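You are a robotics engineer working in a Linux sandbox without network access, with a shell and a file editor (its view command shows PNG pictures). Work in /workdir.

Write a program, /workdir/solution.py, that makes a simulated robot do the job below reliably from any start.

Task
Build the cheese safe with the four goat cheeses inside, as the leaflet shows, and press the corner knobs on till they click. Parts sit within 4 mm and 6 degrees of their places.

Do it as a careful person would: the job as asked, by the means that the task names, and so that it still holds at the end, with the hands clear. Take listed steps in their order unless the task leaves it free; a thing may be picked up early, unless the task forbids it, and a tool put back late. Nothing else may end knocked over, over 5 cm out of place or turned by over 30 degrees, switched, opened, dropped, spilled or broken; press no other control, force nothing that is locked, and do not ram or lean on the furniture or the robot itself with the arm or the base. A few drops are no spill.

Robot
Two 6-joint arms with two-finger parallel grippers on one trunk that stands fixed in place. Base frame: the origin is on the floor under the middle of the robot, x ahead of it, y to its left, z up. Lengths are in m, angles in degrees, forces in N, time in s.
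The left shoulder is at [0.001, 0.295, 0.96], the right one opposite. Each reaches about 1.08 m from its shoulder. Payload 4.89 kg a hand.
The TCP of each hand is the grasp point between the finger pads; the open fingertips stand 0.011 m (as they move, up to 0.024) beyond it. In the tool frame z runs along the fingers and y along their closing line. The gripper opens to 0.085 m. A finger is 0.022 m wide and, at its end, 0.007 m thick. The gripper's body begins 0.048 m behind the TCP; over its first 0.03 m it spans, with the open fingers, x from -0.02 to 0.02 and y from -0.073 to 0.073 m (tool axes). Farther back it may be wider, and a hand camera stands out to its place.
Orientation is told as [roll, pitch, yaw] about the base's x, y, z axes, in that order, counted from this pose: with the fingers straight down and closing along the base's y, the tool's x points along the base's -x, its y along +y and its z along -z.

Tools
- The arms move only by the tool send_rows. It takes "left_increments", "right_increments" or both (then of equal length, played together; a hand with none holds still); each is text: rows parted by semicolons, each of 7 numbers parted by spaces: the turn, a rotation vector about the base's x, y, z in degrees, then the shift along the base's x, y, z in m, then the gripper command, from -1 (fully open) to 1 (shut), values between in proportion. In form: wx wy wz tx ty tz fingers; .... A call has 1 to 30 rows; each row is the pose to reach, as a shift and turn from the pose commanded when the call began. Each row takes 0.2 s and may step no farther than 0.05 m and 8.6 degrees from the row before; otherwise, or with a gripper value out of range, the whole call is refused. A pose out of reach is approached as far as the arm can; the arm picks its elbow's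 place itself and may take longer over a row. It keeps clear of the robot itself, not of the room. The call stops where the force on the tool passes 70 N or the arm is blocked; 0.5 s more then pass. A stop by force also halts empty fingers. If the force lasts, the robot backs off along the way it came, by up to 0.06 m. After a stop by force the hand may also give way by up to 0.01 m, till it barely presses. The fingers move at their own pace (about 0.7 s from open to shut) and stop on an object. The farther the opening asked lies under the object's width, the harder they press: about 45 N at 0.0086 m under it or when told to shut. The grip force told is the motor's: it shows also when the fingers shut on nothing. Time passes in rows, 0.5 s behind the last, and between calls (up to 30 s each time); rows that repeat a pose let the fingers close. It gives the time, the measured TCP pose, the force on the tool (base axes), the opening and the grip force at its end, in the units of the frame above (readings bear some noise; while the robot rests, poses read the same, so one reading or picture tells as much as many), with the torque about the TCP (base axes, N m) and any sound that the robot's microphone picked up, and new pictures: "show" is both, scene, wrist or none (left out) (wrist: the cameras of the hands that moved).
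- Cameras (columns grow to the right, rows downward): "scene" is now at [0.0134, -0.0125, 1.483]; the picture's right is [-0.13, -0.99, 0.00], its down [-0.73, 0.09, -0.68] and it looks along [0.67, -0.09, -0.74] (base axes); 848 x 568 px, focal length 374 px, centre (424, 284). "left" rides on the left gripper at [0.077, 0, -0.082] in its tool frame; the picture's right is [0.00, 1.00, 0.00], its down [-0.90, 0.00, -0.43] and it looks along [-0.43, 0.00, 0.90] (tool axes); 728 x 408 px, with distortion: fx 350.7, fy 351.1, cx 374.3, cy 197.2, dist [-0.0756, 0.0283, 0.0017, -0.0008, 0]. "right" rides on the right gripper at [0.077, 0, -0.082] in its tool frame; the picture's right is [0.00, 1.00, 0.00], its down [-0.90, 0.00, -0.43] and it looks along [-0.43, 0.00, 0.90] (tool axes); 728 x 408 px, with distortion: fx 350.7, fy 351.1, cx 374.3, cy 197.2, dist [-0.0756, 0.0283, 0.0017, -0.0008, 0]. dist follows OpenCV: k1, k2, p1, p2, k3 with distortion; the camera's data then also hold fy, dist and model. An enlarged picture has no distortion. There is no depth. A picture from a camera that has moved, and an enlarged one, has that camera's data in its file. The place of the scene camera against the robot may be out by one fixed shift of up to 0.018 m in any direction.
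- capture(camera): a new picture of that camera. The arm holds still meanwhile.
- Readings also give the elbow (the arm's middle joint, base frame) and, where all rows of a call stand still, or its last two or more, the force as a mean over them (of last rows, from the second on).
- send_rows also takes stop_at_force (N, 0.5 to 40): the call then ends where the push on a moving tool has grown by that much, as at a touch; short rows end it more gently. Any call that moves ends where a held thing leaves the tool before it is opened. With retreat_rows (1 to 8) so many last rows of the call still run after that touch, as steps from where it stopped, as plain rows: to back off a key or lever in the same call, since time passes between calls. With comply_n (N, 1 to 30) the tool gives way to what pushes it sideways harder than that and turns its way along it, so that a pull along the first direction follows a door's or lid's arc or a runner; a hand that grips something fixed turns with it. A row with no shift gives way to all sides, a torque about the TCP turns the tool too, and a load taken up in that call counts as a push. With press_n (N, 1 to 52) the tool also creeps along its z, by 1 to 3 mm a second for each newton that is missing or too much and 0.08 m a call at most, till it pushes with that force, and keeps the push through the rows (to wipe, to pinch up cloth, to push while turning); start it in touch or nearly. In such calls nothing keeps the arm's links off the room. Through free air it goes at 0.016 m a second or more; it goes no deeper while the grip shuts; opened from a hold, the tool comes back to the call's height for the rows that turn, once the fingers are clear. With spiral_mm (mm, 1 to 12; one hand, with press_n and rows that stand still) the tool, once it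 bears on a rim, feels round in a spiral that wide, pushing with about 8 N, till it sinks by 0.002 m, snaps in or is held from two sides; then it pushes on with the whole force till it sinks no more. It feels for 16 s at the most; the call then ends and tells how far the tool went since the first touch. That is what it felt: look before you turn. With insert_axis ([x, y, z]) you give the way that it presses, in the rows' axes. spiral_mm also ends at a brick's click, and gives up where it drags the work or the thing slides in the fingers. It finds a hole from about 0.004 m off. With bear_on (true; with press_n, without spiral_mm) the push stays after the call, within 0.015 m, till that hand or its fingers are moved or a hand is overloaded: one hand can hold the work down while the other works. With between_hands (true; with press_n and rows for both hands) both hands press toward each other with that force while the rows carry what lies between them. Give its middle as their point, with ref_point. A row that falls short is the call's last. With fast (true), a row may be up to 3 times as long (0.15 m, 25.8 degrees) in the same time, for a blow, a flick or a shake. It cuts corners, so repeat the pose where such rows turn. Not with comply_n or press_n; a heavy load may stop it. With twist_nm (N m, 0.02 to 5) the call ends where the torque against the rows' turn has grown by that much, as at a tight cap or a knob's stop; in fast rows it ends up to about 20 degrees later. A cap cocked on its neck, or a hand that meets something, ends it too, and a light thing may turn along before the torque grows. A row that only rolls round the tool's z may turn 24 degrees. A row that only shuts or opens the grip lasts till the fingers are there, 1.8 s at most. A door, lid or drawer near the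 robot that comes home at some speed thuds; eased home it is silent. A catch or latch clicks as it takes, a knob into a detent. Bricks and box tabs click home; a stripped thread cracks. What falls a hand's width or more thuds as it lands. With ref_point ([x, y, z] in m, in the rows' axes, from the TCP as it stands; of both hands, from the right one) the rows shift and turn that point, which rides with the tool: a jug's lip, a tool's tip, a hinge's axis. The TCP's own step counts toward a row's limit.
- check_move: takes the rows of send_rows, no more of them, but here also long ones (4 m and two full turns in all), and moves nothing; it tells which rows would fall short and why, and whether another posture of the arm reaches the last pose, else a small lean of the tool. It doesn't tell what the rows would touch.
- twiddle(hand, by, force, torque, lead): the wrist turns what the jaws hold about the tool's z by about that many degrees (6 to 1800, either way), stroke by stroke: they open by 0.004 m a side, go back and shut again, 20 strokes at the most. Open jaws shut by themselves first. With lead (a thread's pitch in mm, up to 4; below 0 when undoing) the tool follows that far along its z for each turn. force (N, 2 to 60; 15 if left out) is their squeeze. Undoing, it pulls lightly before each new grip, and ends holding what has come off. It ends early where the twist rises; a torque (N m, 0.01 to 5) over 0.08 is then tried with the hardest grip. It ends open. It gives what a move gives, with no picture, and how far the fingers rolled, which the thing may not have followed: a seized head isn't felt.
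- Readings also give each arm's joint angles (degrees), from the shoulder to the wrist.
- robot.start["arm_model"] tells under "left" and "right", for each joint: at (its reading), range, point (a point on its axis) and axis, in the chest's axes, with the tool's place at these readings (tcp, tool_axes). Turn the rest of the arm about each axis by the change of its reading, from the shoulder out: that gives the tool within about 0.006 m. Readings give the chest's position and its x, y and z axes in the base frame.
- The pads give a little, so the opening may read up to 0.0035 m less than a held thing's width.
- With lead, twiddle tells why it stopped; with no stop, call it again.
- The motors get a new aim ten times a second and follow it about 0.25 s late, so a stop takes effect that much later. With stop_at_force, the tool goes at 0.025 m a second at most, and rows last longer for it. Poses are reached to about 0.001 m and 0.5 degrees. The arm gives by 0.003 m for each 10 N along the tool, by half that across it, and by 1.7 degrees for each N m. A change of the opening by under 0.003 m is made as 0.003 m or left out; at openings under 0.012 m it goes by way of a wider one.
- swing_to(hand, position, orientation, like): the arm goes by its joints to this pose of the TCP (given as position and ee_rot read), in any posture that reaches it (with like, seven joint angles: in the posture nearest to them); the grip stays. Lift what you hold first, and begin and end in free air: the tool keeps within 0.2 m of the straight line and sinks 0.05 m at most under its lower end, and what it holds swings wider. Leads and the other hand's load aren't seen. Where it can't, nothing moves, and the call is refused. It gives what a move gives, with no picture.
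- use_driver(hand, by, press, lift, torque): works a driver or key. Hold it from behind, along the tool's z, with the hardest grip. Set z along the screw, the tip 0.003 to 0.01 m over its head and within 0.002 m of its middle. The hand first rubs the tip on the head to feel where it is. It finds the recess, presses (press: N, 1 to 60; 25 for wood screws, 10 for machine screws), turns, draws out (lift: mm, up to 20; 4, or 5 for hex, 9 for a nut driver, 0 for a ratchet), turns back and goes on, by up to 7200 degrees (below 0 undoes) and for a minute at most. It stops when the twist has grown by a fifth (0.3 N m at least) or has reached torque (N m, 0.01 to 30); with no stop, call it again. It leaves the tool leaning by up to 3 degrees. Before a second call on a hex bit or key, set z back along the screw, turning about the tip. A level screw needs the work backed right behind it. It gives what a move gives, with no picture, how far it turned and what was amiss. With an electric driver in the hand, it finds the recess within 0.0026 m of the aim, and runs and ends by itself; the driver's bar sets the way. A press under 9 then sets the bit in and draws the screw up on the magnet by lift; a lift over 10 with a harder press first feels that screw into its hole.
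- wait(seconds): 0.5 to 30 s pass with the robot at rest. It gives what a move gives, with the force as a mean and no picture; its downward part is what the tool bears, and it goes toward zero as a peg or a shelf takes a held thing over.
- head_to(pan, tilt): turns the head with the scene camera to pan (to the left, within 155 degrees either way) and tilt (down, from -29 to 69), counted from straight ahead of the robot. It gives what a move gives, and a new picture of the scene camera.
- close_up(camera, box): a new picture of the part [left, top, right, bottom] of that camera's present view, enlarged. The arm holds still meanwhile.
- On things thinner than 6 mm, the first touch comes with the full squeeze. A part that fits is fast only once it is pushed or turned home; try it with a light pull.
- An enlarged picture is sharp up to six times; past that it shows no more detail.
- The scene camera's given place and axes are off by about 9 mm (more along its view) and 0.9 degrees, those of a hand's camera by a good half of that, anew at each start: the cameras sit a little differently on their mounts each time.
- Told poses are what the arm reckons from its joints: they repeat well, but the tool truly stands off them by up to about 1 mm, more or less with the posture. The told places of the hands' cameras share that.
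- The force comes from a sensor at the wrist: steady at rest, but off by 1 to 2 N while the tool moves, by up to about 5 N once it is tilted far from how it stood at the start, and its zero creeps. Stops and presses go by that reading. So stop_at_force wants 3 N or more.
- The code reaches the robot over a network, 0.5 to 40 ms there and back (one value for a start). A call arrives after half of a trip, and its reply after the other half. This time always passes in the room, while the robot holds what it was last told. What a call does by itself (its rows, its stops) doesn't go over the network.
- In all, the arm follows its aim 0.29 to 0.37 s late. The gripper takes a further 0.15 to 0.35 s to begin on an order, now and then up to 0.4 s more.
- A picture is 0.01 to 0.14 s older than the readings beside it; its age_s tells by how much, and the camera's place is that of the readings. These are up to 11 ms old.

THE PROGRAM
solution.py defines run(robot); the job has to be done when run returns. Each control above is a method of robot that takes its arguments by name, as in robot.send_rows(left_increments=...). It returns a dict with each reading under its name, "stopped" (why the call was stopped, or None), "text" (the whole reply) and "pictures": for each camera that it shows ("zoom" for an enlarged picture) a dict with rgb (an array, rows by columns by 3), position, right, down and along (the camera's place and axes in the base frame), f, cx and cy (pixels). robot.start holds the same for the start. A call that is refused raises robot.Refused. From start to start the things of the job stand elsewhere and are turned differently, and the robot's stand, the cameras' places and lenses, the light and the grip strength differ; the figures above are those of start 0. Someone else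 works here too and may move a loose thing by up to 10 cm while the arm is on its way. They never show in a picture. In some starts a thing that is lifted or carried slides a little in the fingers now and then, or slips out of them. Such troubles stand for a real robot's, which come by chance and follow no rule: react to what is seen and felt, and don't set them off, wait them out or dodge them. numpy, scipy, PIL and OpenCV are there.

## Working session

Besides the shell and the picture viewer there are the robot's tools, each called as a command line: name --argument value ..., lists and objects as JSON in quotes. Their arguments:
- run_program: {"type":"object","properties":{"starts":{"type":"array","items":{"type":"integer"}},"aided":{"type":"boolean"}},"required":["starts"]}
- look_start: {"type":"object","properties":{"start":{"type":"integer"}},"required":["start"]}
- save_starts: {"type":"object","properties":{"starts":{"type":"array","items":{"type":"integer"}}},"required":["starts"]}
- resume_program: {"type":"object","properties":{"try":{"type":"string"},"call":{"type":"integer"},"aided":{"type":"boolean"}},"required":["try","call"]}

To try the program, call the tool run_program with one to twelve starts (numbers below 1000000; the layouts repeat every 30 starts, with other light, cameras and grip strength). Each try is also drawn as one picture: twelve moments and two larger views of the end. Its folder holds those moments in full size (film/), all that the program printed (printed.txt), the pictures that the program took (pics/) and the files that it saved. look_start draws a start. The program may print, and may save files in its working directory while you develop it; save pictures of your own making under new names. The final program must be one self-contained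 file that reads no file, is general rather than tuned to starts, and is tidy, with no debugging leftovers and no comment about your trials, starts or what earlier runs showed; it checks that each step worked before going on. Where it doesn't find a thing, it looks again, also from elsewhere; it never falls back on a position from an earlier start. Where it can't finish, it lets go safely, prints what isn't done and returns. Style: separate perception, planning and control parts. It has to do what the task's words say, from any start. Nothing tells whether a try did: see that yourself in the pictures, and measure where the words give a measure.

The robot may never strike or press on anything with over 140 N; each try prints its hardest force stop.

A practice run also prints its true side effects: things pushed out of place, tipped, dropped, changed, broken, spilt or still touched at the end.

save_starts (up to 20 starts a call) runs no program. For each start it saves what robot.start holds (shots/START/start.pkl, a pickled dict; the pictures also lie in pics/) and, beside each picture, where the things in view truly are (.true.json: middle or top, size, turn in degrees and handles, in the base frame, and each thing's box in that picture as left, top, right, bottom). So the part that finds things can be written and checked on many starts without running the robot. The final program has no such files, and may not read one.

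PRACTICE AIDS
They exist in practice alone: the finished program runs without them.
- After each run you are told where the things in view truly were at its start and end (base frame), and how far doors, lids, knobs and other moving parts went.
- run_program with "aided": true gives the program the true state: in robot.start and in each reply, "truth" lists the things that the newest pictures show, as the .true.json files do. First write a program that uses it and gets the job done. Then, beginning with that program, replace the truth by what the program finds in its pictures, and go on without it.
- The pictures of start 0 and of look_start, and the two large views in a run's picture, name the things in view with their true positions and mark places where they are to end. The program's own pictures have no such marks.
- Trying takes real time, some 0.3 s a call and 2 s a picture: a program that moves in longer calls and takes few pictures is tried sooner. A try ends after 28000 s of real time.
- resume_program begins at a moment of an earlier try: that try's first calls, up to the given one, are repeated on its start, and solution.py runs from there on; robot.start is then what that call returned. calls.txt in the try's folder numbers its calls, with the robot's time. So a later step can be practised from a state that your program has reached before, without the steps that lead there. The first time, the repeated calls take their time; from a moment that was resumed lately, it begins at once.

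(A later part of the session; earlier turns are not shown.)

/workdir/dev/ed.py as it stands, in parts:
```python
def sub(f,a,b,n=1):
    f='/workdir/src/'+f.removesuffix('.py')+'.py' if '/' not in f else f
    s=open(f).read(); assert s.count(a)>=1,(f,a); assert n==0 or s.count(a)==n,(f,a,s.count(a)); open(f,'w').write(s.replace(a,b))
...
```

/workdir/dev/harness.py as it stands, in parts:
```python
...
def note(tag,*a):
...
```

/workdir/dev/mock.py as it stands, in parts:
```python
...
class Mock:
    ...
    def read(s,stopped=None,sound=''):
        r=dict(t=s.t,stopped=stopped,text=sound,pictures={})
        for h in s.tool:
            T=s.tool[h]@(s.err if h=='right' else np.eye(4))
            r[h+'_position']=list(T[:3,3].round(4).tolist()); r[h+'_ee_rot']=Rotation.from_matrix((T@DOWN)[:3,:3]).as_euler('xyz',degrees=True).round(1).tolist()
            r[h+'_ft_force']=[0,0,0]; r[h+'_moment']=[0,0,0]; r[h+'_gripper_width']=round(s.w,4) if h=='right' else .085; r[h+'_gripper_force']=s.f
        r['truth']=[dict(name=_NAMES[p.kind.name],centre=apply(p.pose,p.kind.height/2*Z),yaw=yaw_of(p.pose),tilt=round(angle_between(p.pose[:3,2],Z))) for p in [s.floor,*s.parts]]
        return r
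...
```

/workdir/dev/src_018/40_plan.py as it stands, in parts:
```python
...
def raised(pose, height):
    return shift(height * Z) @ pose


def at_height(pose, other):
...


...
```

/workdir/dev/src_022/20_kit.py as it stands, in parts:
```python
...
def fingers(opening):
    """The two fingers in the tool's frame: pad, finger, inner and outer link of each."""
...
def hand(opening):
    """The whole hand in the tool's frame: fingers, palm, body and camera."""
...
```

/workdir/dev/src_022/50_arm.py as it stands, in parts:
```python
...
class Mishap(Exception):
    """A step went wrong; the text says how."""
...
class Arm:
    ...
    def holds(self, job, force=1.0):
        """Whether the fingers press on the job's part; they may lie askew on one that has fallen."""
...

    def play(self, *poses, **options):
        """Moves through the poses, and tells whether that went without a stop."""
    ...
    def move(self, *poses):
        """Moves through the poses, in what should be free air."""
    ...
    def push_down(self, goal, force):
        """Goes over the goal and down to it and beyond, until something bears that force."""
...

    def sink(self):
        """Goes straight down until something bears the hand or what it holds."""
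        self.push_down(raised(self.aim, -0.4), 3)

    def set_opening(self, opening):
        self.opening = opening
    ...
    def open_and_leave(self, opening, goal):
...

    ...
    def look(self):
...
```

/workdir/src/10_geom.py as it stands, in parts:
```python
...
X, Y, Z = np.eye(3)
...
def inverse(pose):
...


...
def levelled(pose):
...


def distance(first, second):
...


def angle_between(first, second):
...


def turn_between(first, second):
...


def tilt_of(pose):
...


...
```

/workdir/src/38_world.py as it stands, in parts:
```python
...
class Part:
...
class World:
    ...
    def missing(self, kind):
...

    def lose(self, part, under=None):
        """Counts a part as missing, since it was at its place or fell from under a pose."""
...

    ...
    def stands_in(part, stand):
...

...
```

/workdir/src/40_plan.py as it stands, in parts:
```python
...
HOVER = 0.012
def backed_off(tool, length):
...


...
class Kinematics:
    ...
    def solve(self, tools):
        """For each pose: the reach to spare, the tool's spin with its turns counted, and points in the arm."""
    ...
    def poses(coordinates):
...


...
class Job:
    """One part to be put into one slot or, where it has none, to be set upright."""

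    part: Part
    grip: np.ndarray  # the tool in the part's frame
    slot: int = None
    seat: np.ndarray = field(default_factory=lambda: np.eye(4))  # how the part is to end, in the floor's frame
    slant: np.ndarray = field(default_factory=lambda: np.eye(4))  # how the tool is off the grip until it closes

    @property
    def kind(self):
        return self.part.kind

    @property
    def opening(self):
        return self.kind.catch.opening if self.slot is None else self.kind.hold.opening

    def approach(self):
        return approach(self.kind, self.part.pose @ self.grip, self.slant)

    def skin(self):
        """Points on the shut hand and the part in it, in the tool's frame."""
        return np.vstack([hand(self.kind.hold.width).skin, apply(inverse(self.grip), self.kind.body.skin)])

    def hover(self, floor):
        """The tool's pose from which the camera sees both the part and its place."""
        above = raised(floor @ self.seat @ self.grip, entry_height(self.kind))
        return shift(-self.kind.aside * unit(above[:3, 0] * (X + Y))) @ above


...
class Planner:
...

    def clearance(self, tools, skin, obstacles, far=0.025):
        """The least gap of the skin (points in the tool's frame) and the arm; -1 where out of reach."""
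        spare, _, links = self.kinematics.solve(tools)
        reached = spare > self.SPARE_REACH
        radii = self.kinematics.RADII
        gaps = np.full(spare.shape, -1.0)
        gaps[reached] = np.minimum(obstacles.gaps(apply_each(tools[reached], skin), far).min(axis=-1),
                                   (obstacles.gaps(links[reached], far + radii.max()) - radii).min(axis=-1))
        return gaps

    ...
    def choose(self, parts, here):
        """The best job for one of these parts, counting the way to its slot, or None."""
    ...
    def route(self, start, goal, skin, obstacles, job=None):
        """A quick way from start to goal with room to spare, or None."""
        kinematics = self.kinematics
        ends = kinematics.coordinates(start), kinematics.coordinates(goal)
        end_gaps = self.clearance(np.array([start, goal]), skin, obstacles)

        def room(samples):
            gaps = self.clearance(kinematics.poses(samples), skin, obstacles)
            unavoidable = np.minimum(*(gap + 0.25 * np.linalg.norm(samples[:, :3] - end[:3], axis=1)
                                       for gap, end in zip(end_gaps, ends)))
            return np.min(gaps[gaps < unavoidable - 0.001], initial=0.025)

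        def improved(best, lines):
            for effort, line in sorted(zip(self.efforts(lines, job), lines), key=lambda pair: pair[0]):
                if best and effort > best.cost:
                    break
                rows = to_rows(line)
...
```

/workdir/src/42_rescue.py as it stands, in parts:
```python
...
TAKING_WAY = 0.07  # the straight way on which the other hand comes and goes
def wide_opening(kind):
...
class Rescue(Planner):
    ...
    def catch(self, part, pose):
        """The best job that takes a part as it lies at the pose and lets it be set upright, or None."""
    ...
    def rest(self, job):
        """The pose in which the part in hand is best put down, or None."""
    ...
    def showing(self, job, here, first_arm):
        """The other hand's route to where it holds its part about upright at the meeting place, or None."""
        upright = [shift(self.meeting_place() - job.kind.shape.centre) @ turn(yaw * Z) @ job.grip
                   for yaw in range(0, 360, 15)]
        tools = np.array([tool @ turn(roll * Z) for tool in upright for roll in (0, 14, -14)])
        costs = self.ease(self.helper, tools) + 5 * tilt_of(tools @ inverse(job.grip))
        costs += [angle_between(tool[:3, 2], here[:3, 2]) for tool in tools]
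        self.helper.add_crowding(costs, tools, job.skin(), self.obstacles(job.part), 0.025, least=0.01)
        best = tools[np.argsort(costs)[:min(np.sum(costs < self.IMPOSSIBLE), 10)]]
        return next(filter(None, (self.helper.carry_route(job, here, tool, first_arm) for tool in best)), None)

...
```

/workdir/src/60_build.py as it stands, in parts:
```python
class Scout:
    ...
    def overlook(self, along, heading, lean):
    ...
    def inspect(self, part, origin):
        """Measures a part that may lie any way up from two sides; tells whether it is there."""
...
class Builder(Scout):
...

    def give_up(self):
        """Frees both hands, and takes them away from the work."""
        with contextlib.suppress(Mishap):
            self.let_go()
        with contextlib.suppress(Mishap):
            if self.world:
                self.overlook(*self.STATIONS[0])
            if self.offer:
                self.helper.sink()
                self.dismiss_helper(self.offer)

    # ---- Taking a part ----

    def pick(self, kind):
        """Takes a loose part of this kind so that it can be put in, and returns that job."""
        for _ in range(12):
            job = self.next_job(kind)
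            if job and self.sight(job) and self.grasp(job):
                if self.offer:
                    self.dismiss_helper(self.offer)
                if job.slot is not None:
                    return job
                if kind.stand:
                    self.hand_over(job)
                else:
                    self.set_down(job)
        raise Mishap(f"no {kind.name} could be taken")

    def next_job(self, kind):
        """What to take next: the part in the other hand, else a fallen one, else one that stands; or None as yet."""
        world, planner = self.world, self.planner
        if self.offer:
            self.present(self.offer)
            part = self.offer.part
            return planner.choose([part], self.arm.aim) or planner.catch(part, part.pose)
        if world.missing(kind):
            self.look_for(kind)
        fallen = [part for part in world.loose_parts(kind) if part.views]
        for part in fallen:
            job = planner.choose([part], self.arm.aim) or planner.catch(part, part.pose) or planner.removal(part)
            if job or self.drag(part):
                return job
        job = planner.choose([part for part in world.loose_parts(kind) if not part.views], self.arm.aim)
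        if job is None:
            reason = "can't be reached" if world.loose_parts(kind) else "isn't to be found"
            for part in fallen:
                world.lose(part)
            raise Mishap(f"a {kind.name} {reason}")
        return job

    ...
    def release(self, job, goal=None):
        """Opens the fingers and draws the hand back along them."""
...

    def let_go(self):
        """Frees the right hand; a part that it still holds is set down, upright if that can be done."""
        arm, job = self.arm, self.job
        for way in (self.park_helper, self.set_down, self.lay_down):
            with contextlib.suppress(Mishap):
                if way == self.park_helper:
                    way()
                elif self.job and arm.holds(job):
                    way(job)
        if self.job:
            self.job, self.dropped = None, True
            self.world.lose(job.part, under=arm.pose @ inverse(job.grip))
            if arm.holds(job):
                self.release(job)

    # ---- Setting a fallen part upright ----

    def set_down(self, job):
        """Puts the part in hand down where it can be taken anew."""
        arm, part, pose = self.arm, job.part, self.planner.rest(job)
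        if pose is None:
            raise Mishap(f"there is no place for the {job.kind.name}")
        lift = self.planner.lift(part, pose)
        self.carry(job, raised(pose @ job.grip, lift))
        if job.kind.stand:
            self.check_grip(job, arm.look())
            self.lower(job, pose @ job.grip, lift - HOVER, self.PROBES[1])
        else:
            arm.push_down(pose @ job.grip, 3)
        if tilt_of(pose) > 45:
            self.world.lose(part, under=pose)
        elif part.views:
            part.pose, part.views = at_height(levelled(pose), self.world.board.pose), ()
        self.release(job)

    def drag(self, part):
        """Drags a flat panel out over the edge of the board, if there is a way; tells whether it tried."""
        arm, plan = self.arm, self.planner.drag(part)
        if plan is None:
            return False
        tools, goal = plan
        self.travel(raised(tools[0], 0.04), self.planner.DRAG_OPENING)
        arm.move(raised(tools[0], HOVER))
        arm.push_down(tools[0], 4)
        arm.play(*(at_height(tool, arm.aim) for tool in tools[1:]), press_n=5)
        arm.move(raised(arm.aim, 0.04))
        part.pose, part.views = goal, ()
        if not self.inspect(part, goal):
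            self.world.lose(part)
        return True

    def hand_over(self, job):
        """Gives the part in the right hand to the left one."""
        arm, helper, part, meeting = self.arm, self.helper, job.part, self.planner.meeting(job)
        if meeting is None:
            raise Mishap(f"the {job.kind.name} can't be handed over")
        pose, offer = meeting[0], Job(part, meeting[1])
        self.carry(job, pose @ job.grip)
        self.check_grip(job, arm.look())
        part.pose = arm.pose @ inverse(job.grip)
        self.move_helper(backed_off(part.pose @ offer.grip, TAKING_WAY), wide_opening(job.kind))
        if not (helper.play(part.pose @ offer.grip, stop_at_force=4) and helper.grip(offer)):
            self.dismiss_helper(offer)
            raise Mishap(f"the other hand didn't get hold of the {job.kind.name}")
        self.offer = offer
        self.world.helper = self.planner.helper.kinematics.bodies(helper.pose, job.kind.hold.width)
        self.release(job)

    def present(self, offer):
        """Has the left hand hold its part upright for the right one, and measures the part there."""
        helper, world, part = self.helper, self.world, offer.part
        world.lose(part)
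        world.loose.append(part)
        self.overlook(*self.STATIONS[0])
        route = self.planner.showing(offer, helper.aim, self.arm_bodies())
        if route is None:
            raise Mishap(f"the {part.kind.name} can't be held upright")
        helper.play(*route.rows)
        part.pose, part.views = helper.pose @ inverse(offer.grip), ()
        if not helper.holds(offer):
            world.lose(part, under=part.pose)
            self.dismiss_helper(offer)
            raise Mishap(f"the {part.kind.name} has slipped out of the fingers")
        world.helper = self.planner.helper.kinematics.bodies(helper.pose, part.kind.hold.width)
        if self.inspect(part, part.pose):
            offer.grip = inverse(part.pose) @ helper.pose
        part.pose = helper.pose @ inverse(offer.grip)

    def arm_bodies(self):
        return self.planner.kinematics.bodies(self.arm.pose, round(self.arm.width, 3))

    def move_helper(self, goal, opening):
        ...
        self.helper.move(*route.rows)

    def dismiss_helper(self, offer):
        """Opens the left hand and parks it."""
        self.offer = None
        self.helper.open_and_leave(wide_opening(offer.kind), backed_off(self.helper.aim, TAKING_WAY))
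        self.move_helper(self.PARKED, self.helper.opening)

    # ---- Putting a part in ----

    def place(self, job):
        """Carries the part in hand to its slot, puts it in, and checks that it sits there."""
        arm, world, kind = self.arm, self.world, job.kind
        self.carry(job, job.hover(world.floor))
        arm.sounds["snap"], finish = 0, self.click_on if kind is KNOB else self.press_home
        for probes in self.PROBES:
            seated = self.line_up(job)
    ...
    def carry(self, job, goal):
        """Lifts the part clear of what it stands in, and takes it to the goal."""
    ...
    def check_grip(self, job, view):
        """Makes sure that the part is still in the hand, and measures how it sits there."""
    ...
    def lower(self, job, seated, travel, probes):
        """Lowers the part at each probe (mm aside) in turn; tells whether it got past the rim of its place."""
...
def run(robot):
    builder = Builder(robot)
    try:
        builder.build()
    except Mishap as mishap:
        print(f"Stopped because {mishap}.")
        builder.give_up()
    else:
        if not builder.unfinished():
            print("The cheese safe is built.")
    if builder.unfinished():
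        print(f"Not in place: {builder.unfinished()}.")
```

```bash
cd /workdir && cat > /tmp/e1.py <<'EOF'
exec(open('/workdir/dev/ed.py').read())
B='src/60_build.py'; P='src/40_plan.py'; R='src/42_rescue.py'; A='src/50_arm.py'
s=open(B).read()
def between(s,a,b,new):
    i=s.index(a); j=s.index(b,i)
    return s[:i]+new+s[j:]
s=between(s,'    def give_up(self):','    # ---- Taking a part','''    def give_up(self):
        """Frees both hands, and takes them away from the work."""
        with contextlib.suppress(Mishap):
            self.let_go()
        with contextlib.suppress(Mishap):
            self.overlook(*self.STATIONS[0])
        if self.offer:
            self.helper.play(self.planner.helper.lowest(self.offer, self.helper.aim), stop_at_force=3)
            with contextlib.suppress(Mishap):
                self.open_helper(self.offer)
                self.park_helper()

''')
s=s.replace('''                if self.offer:
                    self.dismiss_helper(self.offer)
                if job.slot is not None:''','''                if self.offer:
                    self.open_helper(self.offer)
                    self.park_helper()
                if job.slot is not None:''')
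s=s.replace('''                    self.set_down(job)
        raise Mishap(f"no''','''                    self.set_down(job, self.planner.rest(job))
        raise Mishap(f"no''')
s=s.replace('''            self.present(self.offer)
            part = self.offer.part
            return planner.choose([part], self.arm.aim) or planner.catch(part, part.pose)
        if world.missing(kind):''','''            part = self.present(self.offer)
            return planner.choose([part], self.arm.aim) or planner.catch(part, part.pose)
        self.park_helper()
        if world.missing(kind):''')
s=between(s,'    def let_go(self):','    def drag(self, part):','''    def let_go(self):
        """Frees the right hand; a part that it still holds is set down, upright if that can be done."""
        arm, job, planner = self.arm, self.job, self.planner
        with contextlib.suppress(Mishap):
            self.park_helper()
        for place_for in (planner.rest, planner.any_rest):
            if self.job and arm.holds(job):
                with contextlib.suppress(Mishap):
                    self.set_down(job, place_for(job))
        if self.job:
            self.job, self.dropped = None, True
            self.world.lose(job.part, under=arm.pose @ inverse(job.grip))
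            if arm.holds(job):
                arm.play(planner.lowest(job, arm.aim), stop_at_force=3)
                self.release(job)

    # ---- Setting a fallen part upright ----

    def set_down(self, job, pose):
        """Puts the part in hand down at a pose, from where it can be taken anew."""
        arm, world, part = self.arm, self.world, job.part
        if pose is None:
            raise Mishap(f"there is no place for the {job.kind.name}")
        lift = self.planner.lift(part, pose)
        self.carry(job, raised(pose @ job.grip, lift))
        propped = any(world.stands_in(Part(job.kind, pose), stand) for stand in world.stands)
        if propped:
            self.check_grip(job, arm.look())
            self.lower(job, pose @ job.grip, lift - HOVER, self.PROBES[1])
        else:
            arm.push_down(pose @ job.grip, 3)
        if tilt_of(pose) > 45 or job.kind.stand and not propped:
            world.lose(part, under=pose)
        elif pose is not part.pose:
            part.pose, part.views = at_height(levelled(pose), world.board.pose), ()
        self.release(job)

''')
s=between(s,'    def hand_over(self, job):','    # ---- Putting a part in','''    def hand_over(self, job):
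        """Gives the part in the right hand to the left one."""
        for _ in range(4):
            meeting, planned_grip = self.planner.meeting(job), job.grip
            if meeting is None:
                break
            pose, grip = meeting
            self.carry(job, pose @ job.grip)
            self.check_grip(job, self.arm.look())
            if distance(job.grip, planned_grip) < 0.004:
                if self.take_over(Job(job.part, grip), self.arm.pose @ inverse(job.grip)):
                    self.release(job)
                    return
                self.planner.helper.misses.append(pose @ grip)
        raise Mishap(f"the {job.kind.name} can't be handed over")

    def take_over(self, offer, pose):
        """Has the left hand grip a part that is held at a pose; tells whether it does, or is parked again."""
        helper, tool = self.helper, pose @ offer.grip
        with contextlib.suppress(Mishap):
            self.move_helper(backed_off(tool, TAKING_WAY), wide_opening(offer.kind))
            if helper.play(tool, stop_at_force=4) and distance(helper.pose, tool) < 0.003 and helper.grip(offer):
                self.offer, offer.part.pose = offer, pose
                self.mind_helper()
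                return True
            self.open_helper(offer)
        note("not taken", helper.readings["text"])
        self.park_helper()
        return False

    def present(self, offer):
        """Has the left hand hold its part upright for the right one, each time in another way. Returns the part."""
        helper, world, part = self.helper, self.world, offer.part
        world.lose(part)
        world.loose.append(part)
        self.overlook(*self.STATIONS[0])
        route = self.planner.showing(offer, helper.aim, self.arm_bodies())
        if route is None:
            raise Mishap(f"the {part.kind.name} can't be held upright")
        helper.play(*route.rows)
        offer.shown.append(route.rows[-1])
        self.mind_helper()
        part.pose, part.views = helper.pose @ inverse(offer.grip), ()
        if not helper.holds(offer):
            self.offer, self.dropped = None, True
            world.lose(part, under=part.pose)
            raise Mishap(f"the {part.kind.name} has slipped out of the fingers")
        if self.inspect(part, part.pose):
            offer.grip = inverse(part.pose) @ helper.pose
        part.pose = helper.pose @ inverse(offer.grip)
        return part

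    def arm_bodies(self):
        """The right arm with what it holds, for the left one to keep clear of."""
        held = [(self.job.kind.body, self.arm.pose @ inverse(self.job.grip))] if self.job else []
        return self.planner.kinematics.bodies(self.arm.pose, round(self.arm.width, 3)) + held

    def mind_helper(self):
        """Tells the world where the left arm is, for the right one to keep clear of."""
        helper = self.helper
        bodies = self.planner.helper.kinematics.bodies(helper.pose, round(helper.width, 3))
        self.world.helper = bodies if distance(helper.pose, self.PARKED) > 0.01 else []

    def move_helper(self, goal, opening):
        self.world.helper = []
        obstacles = self.planner.obstacles(extra=self.arm_bodies())
        route = self.planner.helper.route(self.helper.aim, goal, hand(opening).skin, obstacles)
        try:
            if route is None:
                raise Mishap("there is no free way for the other hand")
            self.helper.opening = opening
            self.helper.move(*route.rows)
        finally:
            self.mind_helper()

    def open_helper(self, offer):
        """Opens the left hand and draws it back along its fingers."""
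        self.offer = None
        self.helper.open_and_leave(wide_opening(offer.kind), backed_off(self.helper.aim, TAKING_WAY))

    def park_helper(self):
        """Takes the left hand out of the way, unless it holds a part."""
        if not self.offer and distance(self.helper.pose, self.PARKED) > 0.01:
            self.move_helper(self.PARKED, self.helper.opening)

''')
s=s.replace('''        print(f"Stopped because {mishap}.")
        builder.give_up()''','''        print(f"Stopped because {mishap}.")
        if builder.world:
            builder.give_up()''')
open(B,'w').write(s)

sub(A,'''    def sink(self):
        """Goes straight down until something bears the hand or what it holds."""
        self.push_down(raised(self.aim, -0.4), 3)

''','')
sub(P,'''    def clearance(self, tools, skin, obstacles, far=0.025):
        """The least gap of the skin (points in the tool's frame) and the arm; -1 where out of reach."""
        spare, _, links = self.kinematics.solve(tools)
        reached = spare > self.SPARE_REACH
''','''    def lowest(self, job, tool):
        """The pose straight below this one down to which the arm stays clear, whatever the fingers may meet."""
        tools = np.array([raised(tool, -drop) for drop in np.arange(0, 0.5, 0.005)])
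        return tools[np.argmin(self.clearance(tools, -0.1 * Z[None], self.obstacles(job.part)) > 0.01)]

    def clearance(self, tools, skin, obstacles, far=0.025, least_spare=SPARE_REACH):
        """The least gap of the skin (points in the tool's frame) and the arm; -1 where out of reach."""
        spare, _, links = self.kinematics.solve(tools)
        reached = spare > least_spare
''')
sub(P,'''        end_gaps = self.clearance(np.array([start, goal]), skin, obstacles)

        def room(samples):
            gaps = self.clearance(kinematics.poses(samples), skin, obstacles)
''','''        least_spare = min(self.SPARE_REACH, *(kinematics.solve(tool)[0] - 0.001 for tool in (start, goal)))
        end_gaps = self.clearance(np.array([start, goal]), skin, obstacles, least_spare=least_spare)

        def room(samples):
            gaps = self.clearance(kinematics.poses(samples), skin, obstacles, least_spare=least_spare)
''')
sub(P,'''    slant: np.ndarray = field(default_factory=lambda: np.eye(4))  # how the tool is off the grip until it closes
''','''    slant: np.ndarray = field(default_factory=lambda: np.eye(4))  # how the tool is off the grip until it closes
    shown: list = field(default_factory=list)  # the poses in which the other hand has held the part out
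''')
sub(R,'''        costs += [angle_between(tool[:3, 2], here[:3, 2]) for tool in tools]
''','''        costs += [angle_between(tool[:3, 2], here[:3, 2]) for tool in tools]
        costs += [sum(150 * (turn_between(tool, earlier) < 25) for earlier in job.shown) for tool in tools]
''')
EOF
python /tmp/e1.py; grep -n "dismiss_helper\|settled(\|\.sink(" -r src dev/*.py | grep -v src_; cat dev/mock.py | head -80; cat dev/cover.py
```

```text
src/36_stray.py:96:def settled(kind, pose, earlier):
src/38_world.py:156:        part.pose = settled(kind, fit.pose, part.pose)
dev/cover.py:6:    part=Part(kind,settled(kind,o['end']),(1,)); w.loose.append(part); return w,pl,part
"""A crude offline stand-in for the robot (flat rendering, no dynamics), to shake out logic errors."""
import sys,os,glob,json,pickle
exec(''.join(open(f).read() for f in sorted(glob.glob('/workdir/src/*.py')))+open('/workdir/dev/harness.py').read()+"\n_RESUME=''\n")
LAYOUT={RACK:[(-.3,.105,0)],CHEESE:[(u,-.105,0) for u in(.15,.23,.31,.39)],POST:[(u,v,0) for u in(.145,.2) for v in(-.035,.025)],PANEL:[(u,-.061,90) for u in(-.418,-.362,-.306)],FRONT:[(-.25,-.061,90)],ROOF:[(.34,.05,0)],KNOB:[(u,v,0) for u in(-.14,-.195) for v in(-.107,-.047)]}
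COL={FLOOR:(215,150,70),RACK:(215,180,120),CHEESE:(225,225,210),POST:(220,185,110),PANEL:(50,110,85),FRONT:(150,40,35),ROOF:(220,190,115),KNOB:(70,38,25)}
DARK=(60,35,25)
def painted(k):
    out=[(s,COL[k]) for s in k.shape.solids]
    if k is ROOF: out=[out[0]]+[(s,DARK) for s,c in out[1:]]
    if k is FRONT: out[-2]=(out[-2][0],(220,215,190)); out[-1]=(out[-1][0],(200,160,60))
    for i,m in enumerate(m for m in k.shape.marks if len(m)>2): out.append((Solid(np.vstack([m+[0,0,1e-4],m-[0,0,1e-3]])),(50,55,60) if k is FLOOR and i==0 else DARK))
    return out
PAINT={k:painted(k) for k in COL}
class Mock:
    class Refused(Exception): pass
    def __init__(s,n,events=()):
        s.st=st=pickle.load(open(f'/workdir/shots/{n}/start.pkl','rb')); s.rng=np.random.default_rng(n); s.events=list(events); s.n=0
        t=[t for t in json.load(open(f'/workdir/shots/{n}/pics/000_scene.true.json'))['things'] if 'floor' in t['name']][0]
        s.F=F=shift([*t['centre'][:2],0.742])@turn(t['yaw']*Z); s.floor=Part(FLOOR,F)
        s.parts=[Part(k,F@shift([u,v,0])@turn(a*Z)) for k,L in LAYOUT.items() for u,v,a in L]
        s.static=[(box((-.6,.6),(-.27,.32),(-.05,-.012)),(200,140,70),F@shift([0,.1,0])),(box((-.44,.445),(-.146,.184),(-.012,0)),(125,128,135),F)]
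        s.static+=[(so,DARK,p.pose) for p in s.parts if p.kind.stand for so in p.kind.stand.solids]
        s.tool={h:frame(Rotation.from_euler('xyz',st[h+'_ee_rot'],degrees=True).as_matrix(),st[h+'_position'])@DOWN for h in('left','right')}
        s.w=0.085; s.f=0; s.held=None; s.t=0; s.err=np.eye(4); s.clicked=set()
        s.cam=inverse(s.tool['right'])@View(st['pictures']['right']).told; s.cam[:3,3]=CAMERA_PLACE
        s.mount=shift(s.rng.normal(0,.003,3))@turn(s.rng.normal(0,.3,3)); s.smount=shift(s.rng.normal(0,.005,3))@turn(s.rng.normal(0,.5,3))
        s.start={**st,**s.read()}; s.rays={}
    def read(s,stopped=None,sound=''):
        r=dict(t=s.t,stopped=stopped,text=sound,pictures={})
        for h in s.tool:
            T=s.tool[h]@(s.err if h=='right' else np.eye(4))
            r[h+'_position']=list(T[:3,3].round(4).tolist()); r[h+'_ee_rot']=Rotation.from_matrix((T@DOWN)[:3,:3]).as_euler('xyz',degrees=True).round(1).tolist()
            r[h+'_ft_force']=[0,0,0]; r[h+'_moment']=[0,0,0]; r[h+'_gripper_width']=round(s.w,4) if h=='right' else .085; r[h+'_gripper_force']=s.f
        r['truth']=[dict(name=_NAMES[p.kind.name],centre=apply(p.pose,p.kind.height/2*Z),yaw=yaw_of(p.pose),tilt=round(angle_between(p.pose[:3,2],Z))) for p in [s.floor,*s.parts]]
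        return r
    def render(s,pic,told,mount,extra):
        v=View({**pic,'position':told[:3,3],'right':told[:3,0],'down':told[:3,1],'along':told[:3,2]},mount); W,H=v.size
        if W not in s.rays:
            xy=(np.dstack(np.meshgrid(np.arange(W),np.arange(H)))-v.middle)/v.focal
            if v.distortion is not None: xy=cv2.undistortPoints(xy.reshape(-1,1,2),np.eye(3),np.array(v.distortion,float)).reshape(H,W,2)
            s.rays[W]=np.dstack([xy,np.ones((H,W))]).astype(np.float32)
        R=s.rays[W]; im=np.zeros((H,W,3),np.float32)+(110,60,50); dep=np.full((H,W),9.,np.float32)
        for so,col,T in s.static+[(so,c,p.pose) for p in [s.floor,*s.parts] for so,c in PAINT[p.kind]]+extra:
            L=inverse(v.pose)@T; c=apply(L,so.corners)
            if c[:,2].max()<0.01: continue
            if c[:,2].min()<0.02: x0,y0,x1,y1=0,0,W,H
            else: px=v.pixels(c); m=3+0.04*np.ptp(px,axis=0).max(); x0,y0=np.maximum(px.min(0)-m,0).astype(int); x1,y1=np.minimum(px.max(0)+m,(W,H)).astype(int)
            if x1<=x0 or y1<=y0: continue
            n=(so.planes[:,:3]@L[:3,:3].T).astype(np.float32); d=(so.planes[:,3]-n@L[:3,3]).astype(np.float32)
            rate=R[y0:y1,x0:x1]@n.T; rate[np.abs(rate)<1e-9]=1e-9; t=-d/rate
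            en=np.where(rate<0,t,-1); k=en.argmax(-1); en=en.max(-1); hit=(en<np.where(rate>0,t,9).min(-1))&(en>0)&(en<dep[y0:y1,x0:x1])
            sh=0.68+0.32*(so.planes[:,:3]@T[:3,:3].T)@unit(np.array([-.45,.2,.87]))
            dep[y0:y1,x0:x1][hit]=en[hit]; im[y0:y1,x0:x1][hit]=sh[k[hit]][:,None]*col
        im=cv2.GaussianBlur(im,(0,0),0.8)+s.rng.normal(0,1.5,im.shape)
        return {**pic,'rgb':im.clip(0,255).astype(np.uint8),'position':told[:3,3],'right':told[:3,0],'down':told[:3,1],'along':told[:3,2]}
    def tick(s):
        s.n+=1
        for e in list(s.events):
            if e(s): s.events.remove(e)
    def capture(s,camera):
        s.tick(); pic=s.st['pictures'][camera]; T=s.tool['right']@s.err
        p=s.render(pic,View(pic).told,s.smount,[]) if camera=='scene' else s.render(pic,T@s.cam,s.mount,[(so,(30,30,30),T) for so in fingers(round(s.w,3)).solids[1:3]+fingers(round(s.w,3)).solids[5:7]]+[(so,(30,30,30) if i%2==0 else (130,130,130),T@shift((0,np.sign(so.centre[1])*(s.w-.085)/2,fingertip(s.w)-fingertip(.085)))) for i,so in enumerate(open_pads().solids)])
        return dict(stopped=None,text='',pictures={camera:p},truth=s.read()['truth'])
    def head_to(s,pan,tilt): return s.capture('scene')
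    def wait(s,seconds): return s.read()
    def support(s,p):
        """The height at which the part comes to rest where it is, and the slot's pose if it's over one."""
        k=p.kind
        for sl in k.slots:
            for a in np.arange(0,360,k.symmetry) if k.symmetry else [yaw_of(inverse(s.floor.pose@sl)@p.pose)]:
                S=s.floor.pose@sl@turn(a*Z); low=k.body.corners[k.body.corners[:,2]<1e-4]
                miss=np.linalg.norm((apply(S,low)-apply(p.pose,low))[:,:2],axis=1).max()
                if miss<0.0018 or (not k.travel and miss<0.01): return S[2,3],(S if k.travel else None)
                if miss<0.01: return S[2,3]+k.travel,None
        inside=np.abs(apply(inverse(s.floor.pose),p.pose[:3,3])[:2]).max()<0.095
        return 0.742+(max(0.03,*[q.pose[2,3]-.742+.01 for q in s.parts if q.kind in(RACK,ROOF) and q is not p and distance(q.pose,s.floor.pose)<.16]+[0]) if inside else 0),None
    def send_rows(s,left_increments=None,right_increments=None,**kw):
        s.tick(); h='left' if left_increments else 'right'; rows=np.array([[float(x) for x in r.split()] for r in (left_increments or right_increments).split(';')])
        A=prev=s.tool[h]; assert len(rows)<=30 and np.abs(rows[:,6]).max()<=1; stopped=None; sound=''
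        for r in rows:
"""How many simulated falls the rescue planning covers."""
src=open('/workdir/dev/p2.py').read(); exec(src[:src.index("if __name__")])
K={k.name:k for k in LEAFLET_STEPS}
def load(o,kind):
    w,pl=setup(o['n'],kind); w.built=[(K[k],s) for k,s in o['state']['built']]; w.loose=[Part(K[k],p) for k,p in o['state']['loose']]
    part=Part(kind,settled(kind,o['end']),(1,)); w.loose.append(part); return w,pl,part
def plan(w,pl,part):
    here=shift(part.middle+.3*Z)@DOWN
    for how,f in (('usual',lambda:pl.choose([part],here)),('catch',lambda:pl.catch(part,part.pose)),('removal',lambda:pl.removal(part)),('drag',lambda:pl.drag(part))):
        j=f()
        if j is not None: return how,j
    return 'NONE',None
def later(w,part):
    others=[p for p in w.loose_parts(part.kind) if p is not part]; slots=sorted(w.free_slots(part.kind),key=lambda s:-np.linalg.norm(apply(w.floor@part.kind.slots[s],.03*Z)-part.middle))
    for p,s in zip(others,slots): w.loose.remove(p); w.built.append((part.kind,s))
    return bool(others)
if __name__=='__main__':
  kind={k.name[:4]:k for k in LEAFLET_STEPS}[sys.argv[1]]; O=pickle.load(open(f'/tmp/falls_{sys.argv[1]}_{sys.argv[2]}.pkl','rb')); C=collections.Counter(); bad=[]
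  for i,o in enumerate(O):
    if len(sys.argv)>3 and str(i) not in sys.argv[3:]: continue
    w,pl,part=load(o,kind); uv=apply(inverse(w.floor),part.middle); t=time.time()
    if uv[2]<-.05: how='OFF'
    else:
        how,j=plan(w,pl,part)
        if j is None and later(w,part): how,j=plan(w,pl,part); how+='*'*(j is not None)
    C[how]+=1
    if how in('NONE','OFF'): print(i,o['n'],how,'slot',o['slot'],'from',apply(inverse(w.floor),o['start'][:3,3]).round(3),'to',uv.round(3),'tilt %.0f'%tilt_of(part.pose),'t %.1f'%(time.time()-t),flush=True)
    if how=='NONE': bad.append(i)
  print(dict(C),*bad)
```

```bash
cd /workdir && cat src/30_view.py
```

```text
# ======================================================================================
# Perception
# ======================================================================================

class View:
    """A picture, its camera, and the hand that stood in front of the camera."""

    DIRECTIONS = 8
    UNSEEN = -10000  # the pixel of a point that isn't in front of the camera

    def __init__(self, picture, mount=np.eye(4), hand=()):
        self.rgb = np.asarray(picture["rgb"], np.float32)
        axes = np.column_stack([picture["right"], picture["down"], picture["along"]])
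        self.told = rigid(frame(axes, picture["position"]))
        self.mount = mount
        self.hand = list(hand)
        self.focal = np.array([picture["f"], picture.get("fy", picture["f"])])
        self.middle = np.array([picture["cx"], picture["cy"]]) - 0.5
        self.distortion = picture.get("dist")
        self.size = np.array(self.rgb.shape[1::-1])

    @property
    def pose(self):
        return self.told @ self.mount

    def pixels(self, local):
        """The pixels of points in the camera's frame."""
        depth = np.maximum(local[..., 2], 1e-3)
        x, y = (local[..., 0] / depth).clip(-2, 2), (local[..., 1] / depth).clip(-2, 2)
        if self.distortion is not None:
            k1, k2, p1, p2, k3 = self.distortion
            r2 = x * x + y * y
            scale = 1 + r2 * (k1 + r2 * (k2 + r2 * k3))
            x, y = (x * scale + 2 * p1 * x * y + p2 * (r2 + 2 * x * x),
                    y * scale + p1 * (r2 + 2 * y * y) + 2 * p2 * x * y)
        pixels = np.stack([x, y], axis=-1) * self.focal + self.middle
        return np.where(local[..., 2:] > 0.01, pixels, self.UNSEEN)

    def project(self, points):
        return self.pixels(apply(inverse(self.pose), points))

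    def contains(self, pixels, border=3):
        return ((pixels >= border) & (pixels <= self.size - 1 - border)).all(axis=-1)

    def hidden(self, points, bodies):
        """Whether the hand or one of the bodies, (shape, pose) pairs, hides each point."""
        hidden = np.zeros(len(points), bool)
        eye = self.pose[:3, 3]
        sights = unit(points - eye)
        for shape, pose in [*self.hand, *bodies]:
            toward = shape.middle(pose) - eye
            if (toward @ toward - (sights @ toward) ** 2).min(initial=1) < (shape.radius + 0.001) ** 2:
                back = inverse(pose)
                hidden |= shape.hides(apply(back, points), apply(back, eye), -0.001)
        return hidden

    def channels(self):
        """Brightness and two colour differences, each scaled so that its grain has a slope of about 1."""
        red, green, blue = np.moveaxis(self.rgb, -1, 0)
        channels = np.dstack([(red + green + blue) / 3, red - green, green - blue])
        slopes = np.gradient(cv2.GaussianBlur(channels, (0, 0), 0.5, sigmaY=1.2), axis=1)[::3, ::3]
        grain = np.percentile(np.abs(slopes), 35, axis=(0, 1)) / 0.454
        return channels / np.maximum(grain, 0.3).astype(np.float32)

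    def edge_maps(self):
        """For each direction, how clearly an edge that faces this way passes near each pixel."""
        down, across = np.gradient(cv2.GaussianBlur(self.channels, (0, 0), 0.8), axis=(0, 1))
        slopes = ((across + 1j * down) ** 2).sum(axis=2)
        doubled = np.exp(-2j * np.pi * np.arange(self.DIRECTIONS) / self.DIRECTIONS).astype(np.complex64)
        clear = clarity(np.sqrt(np.abs(slopes)))
        return np.array([cv2.blur(clear * (unit_slopes.real.clip(0) ** 2), (3, 3))
                         for unit_slopes in doubled[:, None, None] * (slopes / (np.abs(slopes) + 1e-6))])

    def uncovered(self):
        """1 where the picture shows the room, 0 where it shows the hand."""
        mask = np.ones(self.rgb.shape[:2], np.float32)
        for shape, pose in self.hand:
            for solid in shape.solids:
                pixels = self.project(apply(pose, solid.corners)).round().astype(np.int32)
                if pixels.min() > self.UNSEEN:
                    cv2.fillConvexPoly(mask, cv2.convexHull(pixels), 0)
        return cv2.erode(mask, np.ones((7, 7)))

    def tones(self):
        """Lightness, yellowness and greenness. Their differences don't depend on exposure or colour cast."""
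        red, green, blue = np.moveaxis(np.log(cv2.GaussianBlur(self.rgb, (0, 0), 0.8) + 12), -1, 0)
        return np.dstack([(red + green + blue) / 3, (red + green) / 2 - blue, green - red])

    def render(self, scenery):
        """For each pixel, which thing of the scenery it shows (-1 for none), and how far ahead that is."""
        grid = np.dstack(np.meshgrid(*(np.arange(0, length, 2) for length in self.size)))
        slopes = cv2.undistortPoints(((grid - self.middle) / self.focal).reshape(-1, 1, 2), np.eye(3),
                                     np.array(self.distortion, float))
        rays = np.dstack([slopes.reshape(grid.shape), np.ones(grid.shape[:2])]).astype(np.float32)
        sights = unit(rays)
        things, depths = np.full(grid.shape[:2], -1), np.full(grid.shape[:2], np.inf)
        for index, (shape, pose) in enumerate(scenery):
            local = inverse(self.pose) @ pose
            for solid in shape.solids:
                toward = apply(local, solid.centre)
                near = toward @ toward - (sights @ toward) ** 2 < solid.radius ** 2
                normals = solid.planes[:, :3] @ local[:3, :3].T
                rates = rays[near] @ normals.T + 1e-9
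                crossings = (normals @ local[:3, 3] - solid.planes[:, 3]) / rates
                enter = np.where(rates < 0, crossings, 0).max(axis=1, initial=0)
                leave = np.where(rates > 0, crossings, np.inf).min(axis=1, initial=np.inf)
                hit = (enter > 0) & (enter < np.minimum(leave, depths[near]))
                near[near] = hit
                things[near], depths[near] = index, enter[hit]
        return tuple(image.repeat(2, axis=0).repeat(2, axis=1)[:self.size[1], :self.size[0]]
                     for image in (things, depths))

    def sample(self, image, points):
        return cv2.remap(image, self.project(points).astype(np.float32), None, cv2.INTER_LINEAR)

    def tones_at(self, points, bodies):
        """The tones of those points that the picture shows."""
        shown = self.contains(self.project(points)) & ~self.hidden(points, bodies)
        return self.sample(self.tones, points[None])[0, shown]


def clarity(slope):
    """From 0 for a slope that may be grain to 1 for a sharp edge."""
    return (slope > 5) * slope / (slope + 12)


class EdgeSamples:
    """Points on a shape's visible outline, and the picture's edges on a line across each."""

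    STEP = 0.5

    def __init__(self, view, shape, pose, others, reach=None, count=400):
        self.view, self.pose = view, pose
        eye = apply(inverse(pose), view.pose[:3, 3])
        starts, ends = shape.outline(eye)
        from_px, to_px = view.project(apply(pose, starts)), view.project(apply(pose, ends))
        lengths = np.linalg.norm(to_px - from_px, axis=1) * view.contains(from_px) * view.contains(to_px)
        totals = np.cumsum(lengths)
        self.spacing = max(3.0, totals[-1] / count)
        marks = np.arange(1.0, totals[-1], self.spacing)
        index = np.searchsorted(totals, marks)
        share = ((totals[index] - marks) / lengths[index])[:, None]
        self.points = ends[index] + share * (starts[index] - ends[index])
        if not len(marks):
            return
        shown = ~shape.hides(self.points, eye, 1e-4) & ~view.hidden(apply(pose, self.points), others)
        self.points = self.points[shown]
        along = unit(to_px - from_px)[index[shown]]
        self.normals = along[:, ::-1] * (1, -1)
        self.origins = view.project(apply(pose, self.points))
        if reach and shown.any():
            self.pixel = np.linalg.norm(self.points - eye, axis=1).mean() / view.focal[0]
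            self._scan(along, min(60.0, reach / self.pixel + 2.0))

    def support(self, shifts):
        """How much of the outline lies near edges of the picture after each of these shifts."""
        pixels = self.view.project(apply(self.pose, self.points + shifts[:, None])).round().astype(int)
        columns, rows = np.moveaxis(pixels.clip(0, self.view.size - 1), -1, 0)
        angles = np.arctan2(self.normals[:, 1], self.normals[:, 0])
        directions = np.round(angles / np.pi * View.DIRECTIONS).astype(int) % View.DIRECTIONS
        return self.spacing * self.view.edge_maps[directions, rows, columns].sum(axis=1)

    def _scan(self, along, span):
        """Finds the colour steps on each line: their offsets in pixels and their strengths."""
        steps = np.arange(-int(span / self.STEP) - 6, int(span / self.STEP) + 7) * self.STEP
        lines = self.origins[:, None] + steps[:, None] * self.normals[:, None]
        profile = np.mean([
            cv2.remap(self.view.channels, (lines + side * along[:, None]).astype(np.float32), None,
                      cv2.INTER_CUBIC, borderMode=cv2.BORDER_REPLICATE)
            for side in (-1.5, 0.0, 1.5)], axis=0)
        slope = ndimage.gaussian_filter1d(profile, 1.5, axis=1, order=1) / self.STEP
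        slope = np.linalg.norm(slope, axis=2)[:, 5:-5]
        before, here, after = slope[:, :-2], slope[:, 1:-1], slope[:, 2:]
        peak = (here > before) & (here >= after)
        bend = np.minimum(before - 2 * here + after, -1e-6)
        self.offsets = steps[6:-6] + self.STEP * (0.5 * (before - after) / bend).clip(-1, 1)
        self.strengths = peak * clarity(here)

    def predicted(self, pose, camera=None):
        """Where the points fall on their lines for another pose of the shape or the camera."""
        camera = self.view.pose if camera is None else camera
        pixels = self.view.pixels(apply(inverse(camera) @ pose, self.points))
        return np.einsum("ij,ij->i", pixels - self.origins, self.normals)

    def match(self, predicted, width):
        """The miss to the likeliest edge of each point, and how far that edge is trusted."""
        misses = self.offsets - predicted[:, None]
        likely = self.strengths * np.exp(-0.5 * (misses / width) ** 2)
        best = np.arange(len(misses)), likely.argmax(axis=1)
        return misses[best], likely[best]


def adjust(sample, place, spread, reaches):
    """Finds the parameters that bring outlines onto the pictures' edges.

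    sample(parameters, reach) gives EdgeSamples, place(parameters, samples) their predicted offsets,
    and spread is each parameter's standard deviation about zero. Returns the parameters, and for
    each view the pixels of outline that lie on an edge and those that show at all.
    """
    spread = np.asarray(spread, float)
    free = np.flatnonzero(spread)
    values = np.zeros(len(spread))
    for reach in reaches:
        groups = [group for group in sample(values, reach) if len(group.points) > 4]
        if not groups:
            return values, np.zeros(0), np.zeros(0)
        slopes = []
        for group in groups:
            base = place(values, group)
            slopes.append(np.column_stack([
                (place(values + 0.01 * spread * np.eye(len(spread))[k], group) - base) / 0.01
                for k in free]))
        for narrowing in (0.6, 0.6, 0.45, 0.45, 0.3, 0.3, 0.2, 0.2):
            normal, pull = np.eye(len(free)), -values[free] / spread[free]
            for group, slope in zip(groups, slopes):
                width = max(1.0, narrowing * reach / group.pixel)
                misses, trust = group.match(place(values, group), width)
                weights = trust / (4 * width ** 2)
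                normal += slope.T @ (slope * weights[:, None])
                pull += slope.T @ (misses * weights)
            values[free] += np.linalg.solve(normal, pull) * spread[free]
    matched = []
    for group in groups:
        width = max(1.0, 0.0004 / group.pixel)
        misses, trust = group.match(place(values, group), width)
        matched.append(group.spacing * np.sum((np.abs(misses) < width) & (trust > 0.12)))
    return values, np.array(matched), np.array([group.spacing * len(group.points) for group in groups])


@dataclass(eq=False)
class Fit:
    pose: np.ndarray
    matched: np.ndarray  # for each view, the pixels of outline that lie on edges
    shown: np.ndarray    # and all that it shows

    @property
    def length(self):
        return self.shown.sum()

    @property
    def quality(self):
        return self.matched.sum() / max(self.length, 1)

    @property
    def convincing(self):
        return self.quality > 0.6 and self.length > 40

    @property
    def evidence(self):
        return self.length * (self.quality - 0.55)

    def witnesses(self, length):
        """How many views show at least that much of the outline, and bear it out."""
        return np.sum((self.shown > length) & (self.matched > 0.55 * self.shown))


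def best_of(fits):
    return max(fits, key=lambda fit: fit.evidence)


def snap(shape, guesses, views, others, span=0.016, pitch=0.002):
    """The level shift of one of the guessed poses that puts most of the outline near edges."""
    offsets = np.arange(-span, span + pitch / 2, pitch)
    shifts = np.array(list(itertools.product(offsets, offsets, (0.0,))))
    scores = np.zeros((len(guesses), len(shifts)))
    for guess, score in zip(guesses, scores):
        groups = [EdgeSamples(view, shape, guess, others, count=120) for view in views]
        groups = [group for group in groups if len(group.points)]
        score += sum(group.support(shifts) for group in groups)
        score /= 20 + sum(group.spacing * len(group.points) for group in groups)
    guess, index = np.unravel_index(scores.argmax(), scores.shape)
    return guesses[guess] @ shift(shifts[index])


def fit_shape(shape, guess, views, spread, others=(), axes=None, reaches=(0.005, 0.002, 0.001)):
    """Refines a pose. spread holds its three shifts and three turns about axes (or its own)."""
    axes = guess if axes is None else axes
    relative = inverse(axes) @ guess

    def posed(values):
        return axes @ shift(values[:3]) @ turn(values[3:]) @ relative

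    values, *support = adjust(
        lambda values, reach: [EdgeSamples(view, shape, posed(values), others, reach) for view in views],
        lambda values, group: group.predicted(posed(values)), spread, reaches)
    return Fit(rigid(posed(values)), *support)


def align(view, sights):
    """Takes out a view's own small turn, by known things: (shape, pose, the bodies around it)."""
    values = adjust(
        lambda values, reach: [EdgeSamples(view, *sight, reach, count=100) for sight in sights],
        lambda values, group: group.predicted(group.pose, view.pose @ turn(values)), (0.25, 0.25, 0.25),
        (0.002,))[0]
    view.mount = view.mount @ turn(values)


def fit_mount(shape, guess, views, doubt):
    """Corrects the views' mount, whose place is off by about doubt, by a shape that stands still."""
    mount = views[0].mount

    def posed(values):
        return guess @ shift(values[:3]) @ turn(values[3:6])

    def mounted(values):
        return mount @ shift(values[6:9]) @ turn(values[9:])

    def sample(values, reach):
        for view in views:
            view.mount = mounted(values)
        return [EdgeSamples(view, shape, posed(values), (), reach) for view in views]

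    values, *support = adjust(
        sample, lambda values, group: group.predicted(posed(values), group.view.told @ mounted(values)),
        (0.01, 0.01, 0.01, 0.2, 0.2, 2.0, doubt, doubt, doubt, 0.7, 0.7, 0.7), (0.02, 0.012, 0.005, 0.002, 0.001))
    for view in views:
        view.mount = mounted(values)
    return Fit(rigid(posed(values)), *support)


def fit_pads(views):
    """Where the open pads seem to be, in the tool's frame, in views of the hand's camera."""
    views = [copy.copy(view) for view in views]
    for view in views:
        (_, tool), = view.hand
        view.told, view.hand = inverse(tool) @ view.told, []
    pads = open_pads()
    starts = itertools.product((-0.0015, 0.0015), (-0.001, 0.001), np.arange(-0.013, 0.014, 0.002))
    rough = best_of(fit_shape(pads, shift(start), views[:1], (0.001, 0.001, 0.001, 0, 0, 0), reaches=(0.002, 0.001))
                    for start in starts)
    return fit_shape(pads, rough.pose, views, (0.001, 0.001, 0.001, 0, 0, 0), reaches=(0.001, 0.0005))


def calibrate(shape, guess, views):
    """Sets the true mount of the hand's camera in its views, and fits the shape that they show.

    The shape tells how the camera is turned; the pads tell better where it sits.
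    """
    fit = fit_mount(shape, guess, views, 0.006)
    pads = fit_pads(views)
    note("pads", pads.pose[:3, 3], pads.quality)
    if pads.quality < 0.3:
        return fit
    for view in views:
        (_, tool), = view.hand
        view.mount = inverse(view.told) @ tool @ inverse(pads.pose) @ inverse(tool) @ view.pose
    return fit_mount(shape, fit.pose, views, 0.0002)
```

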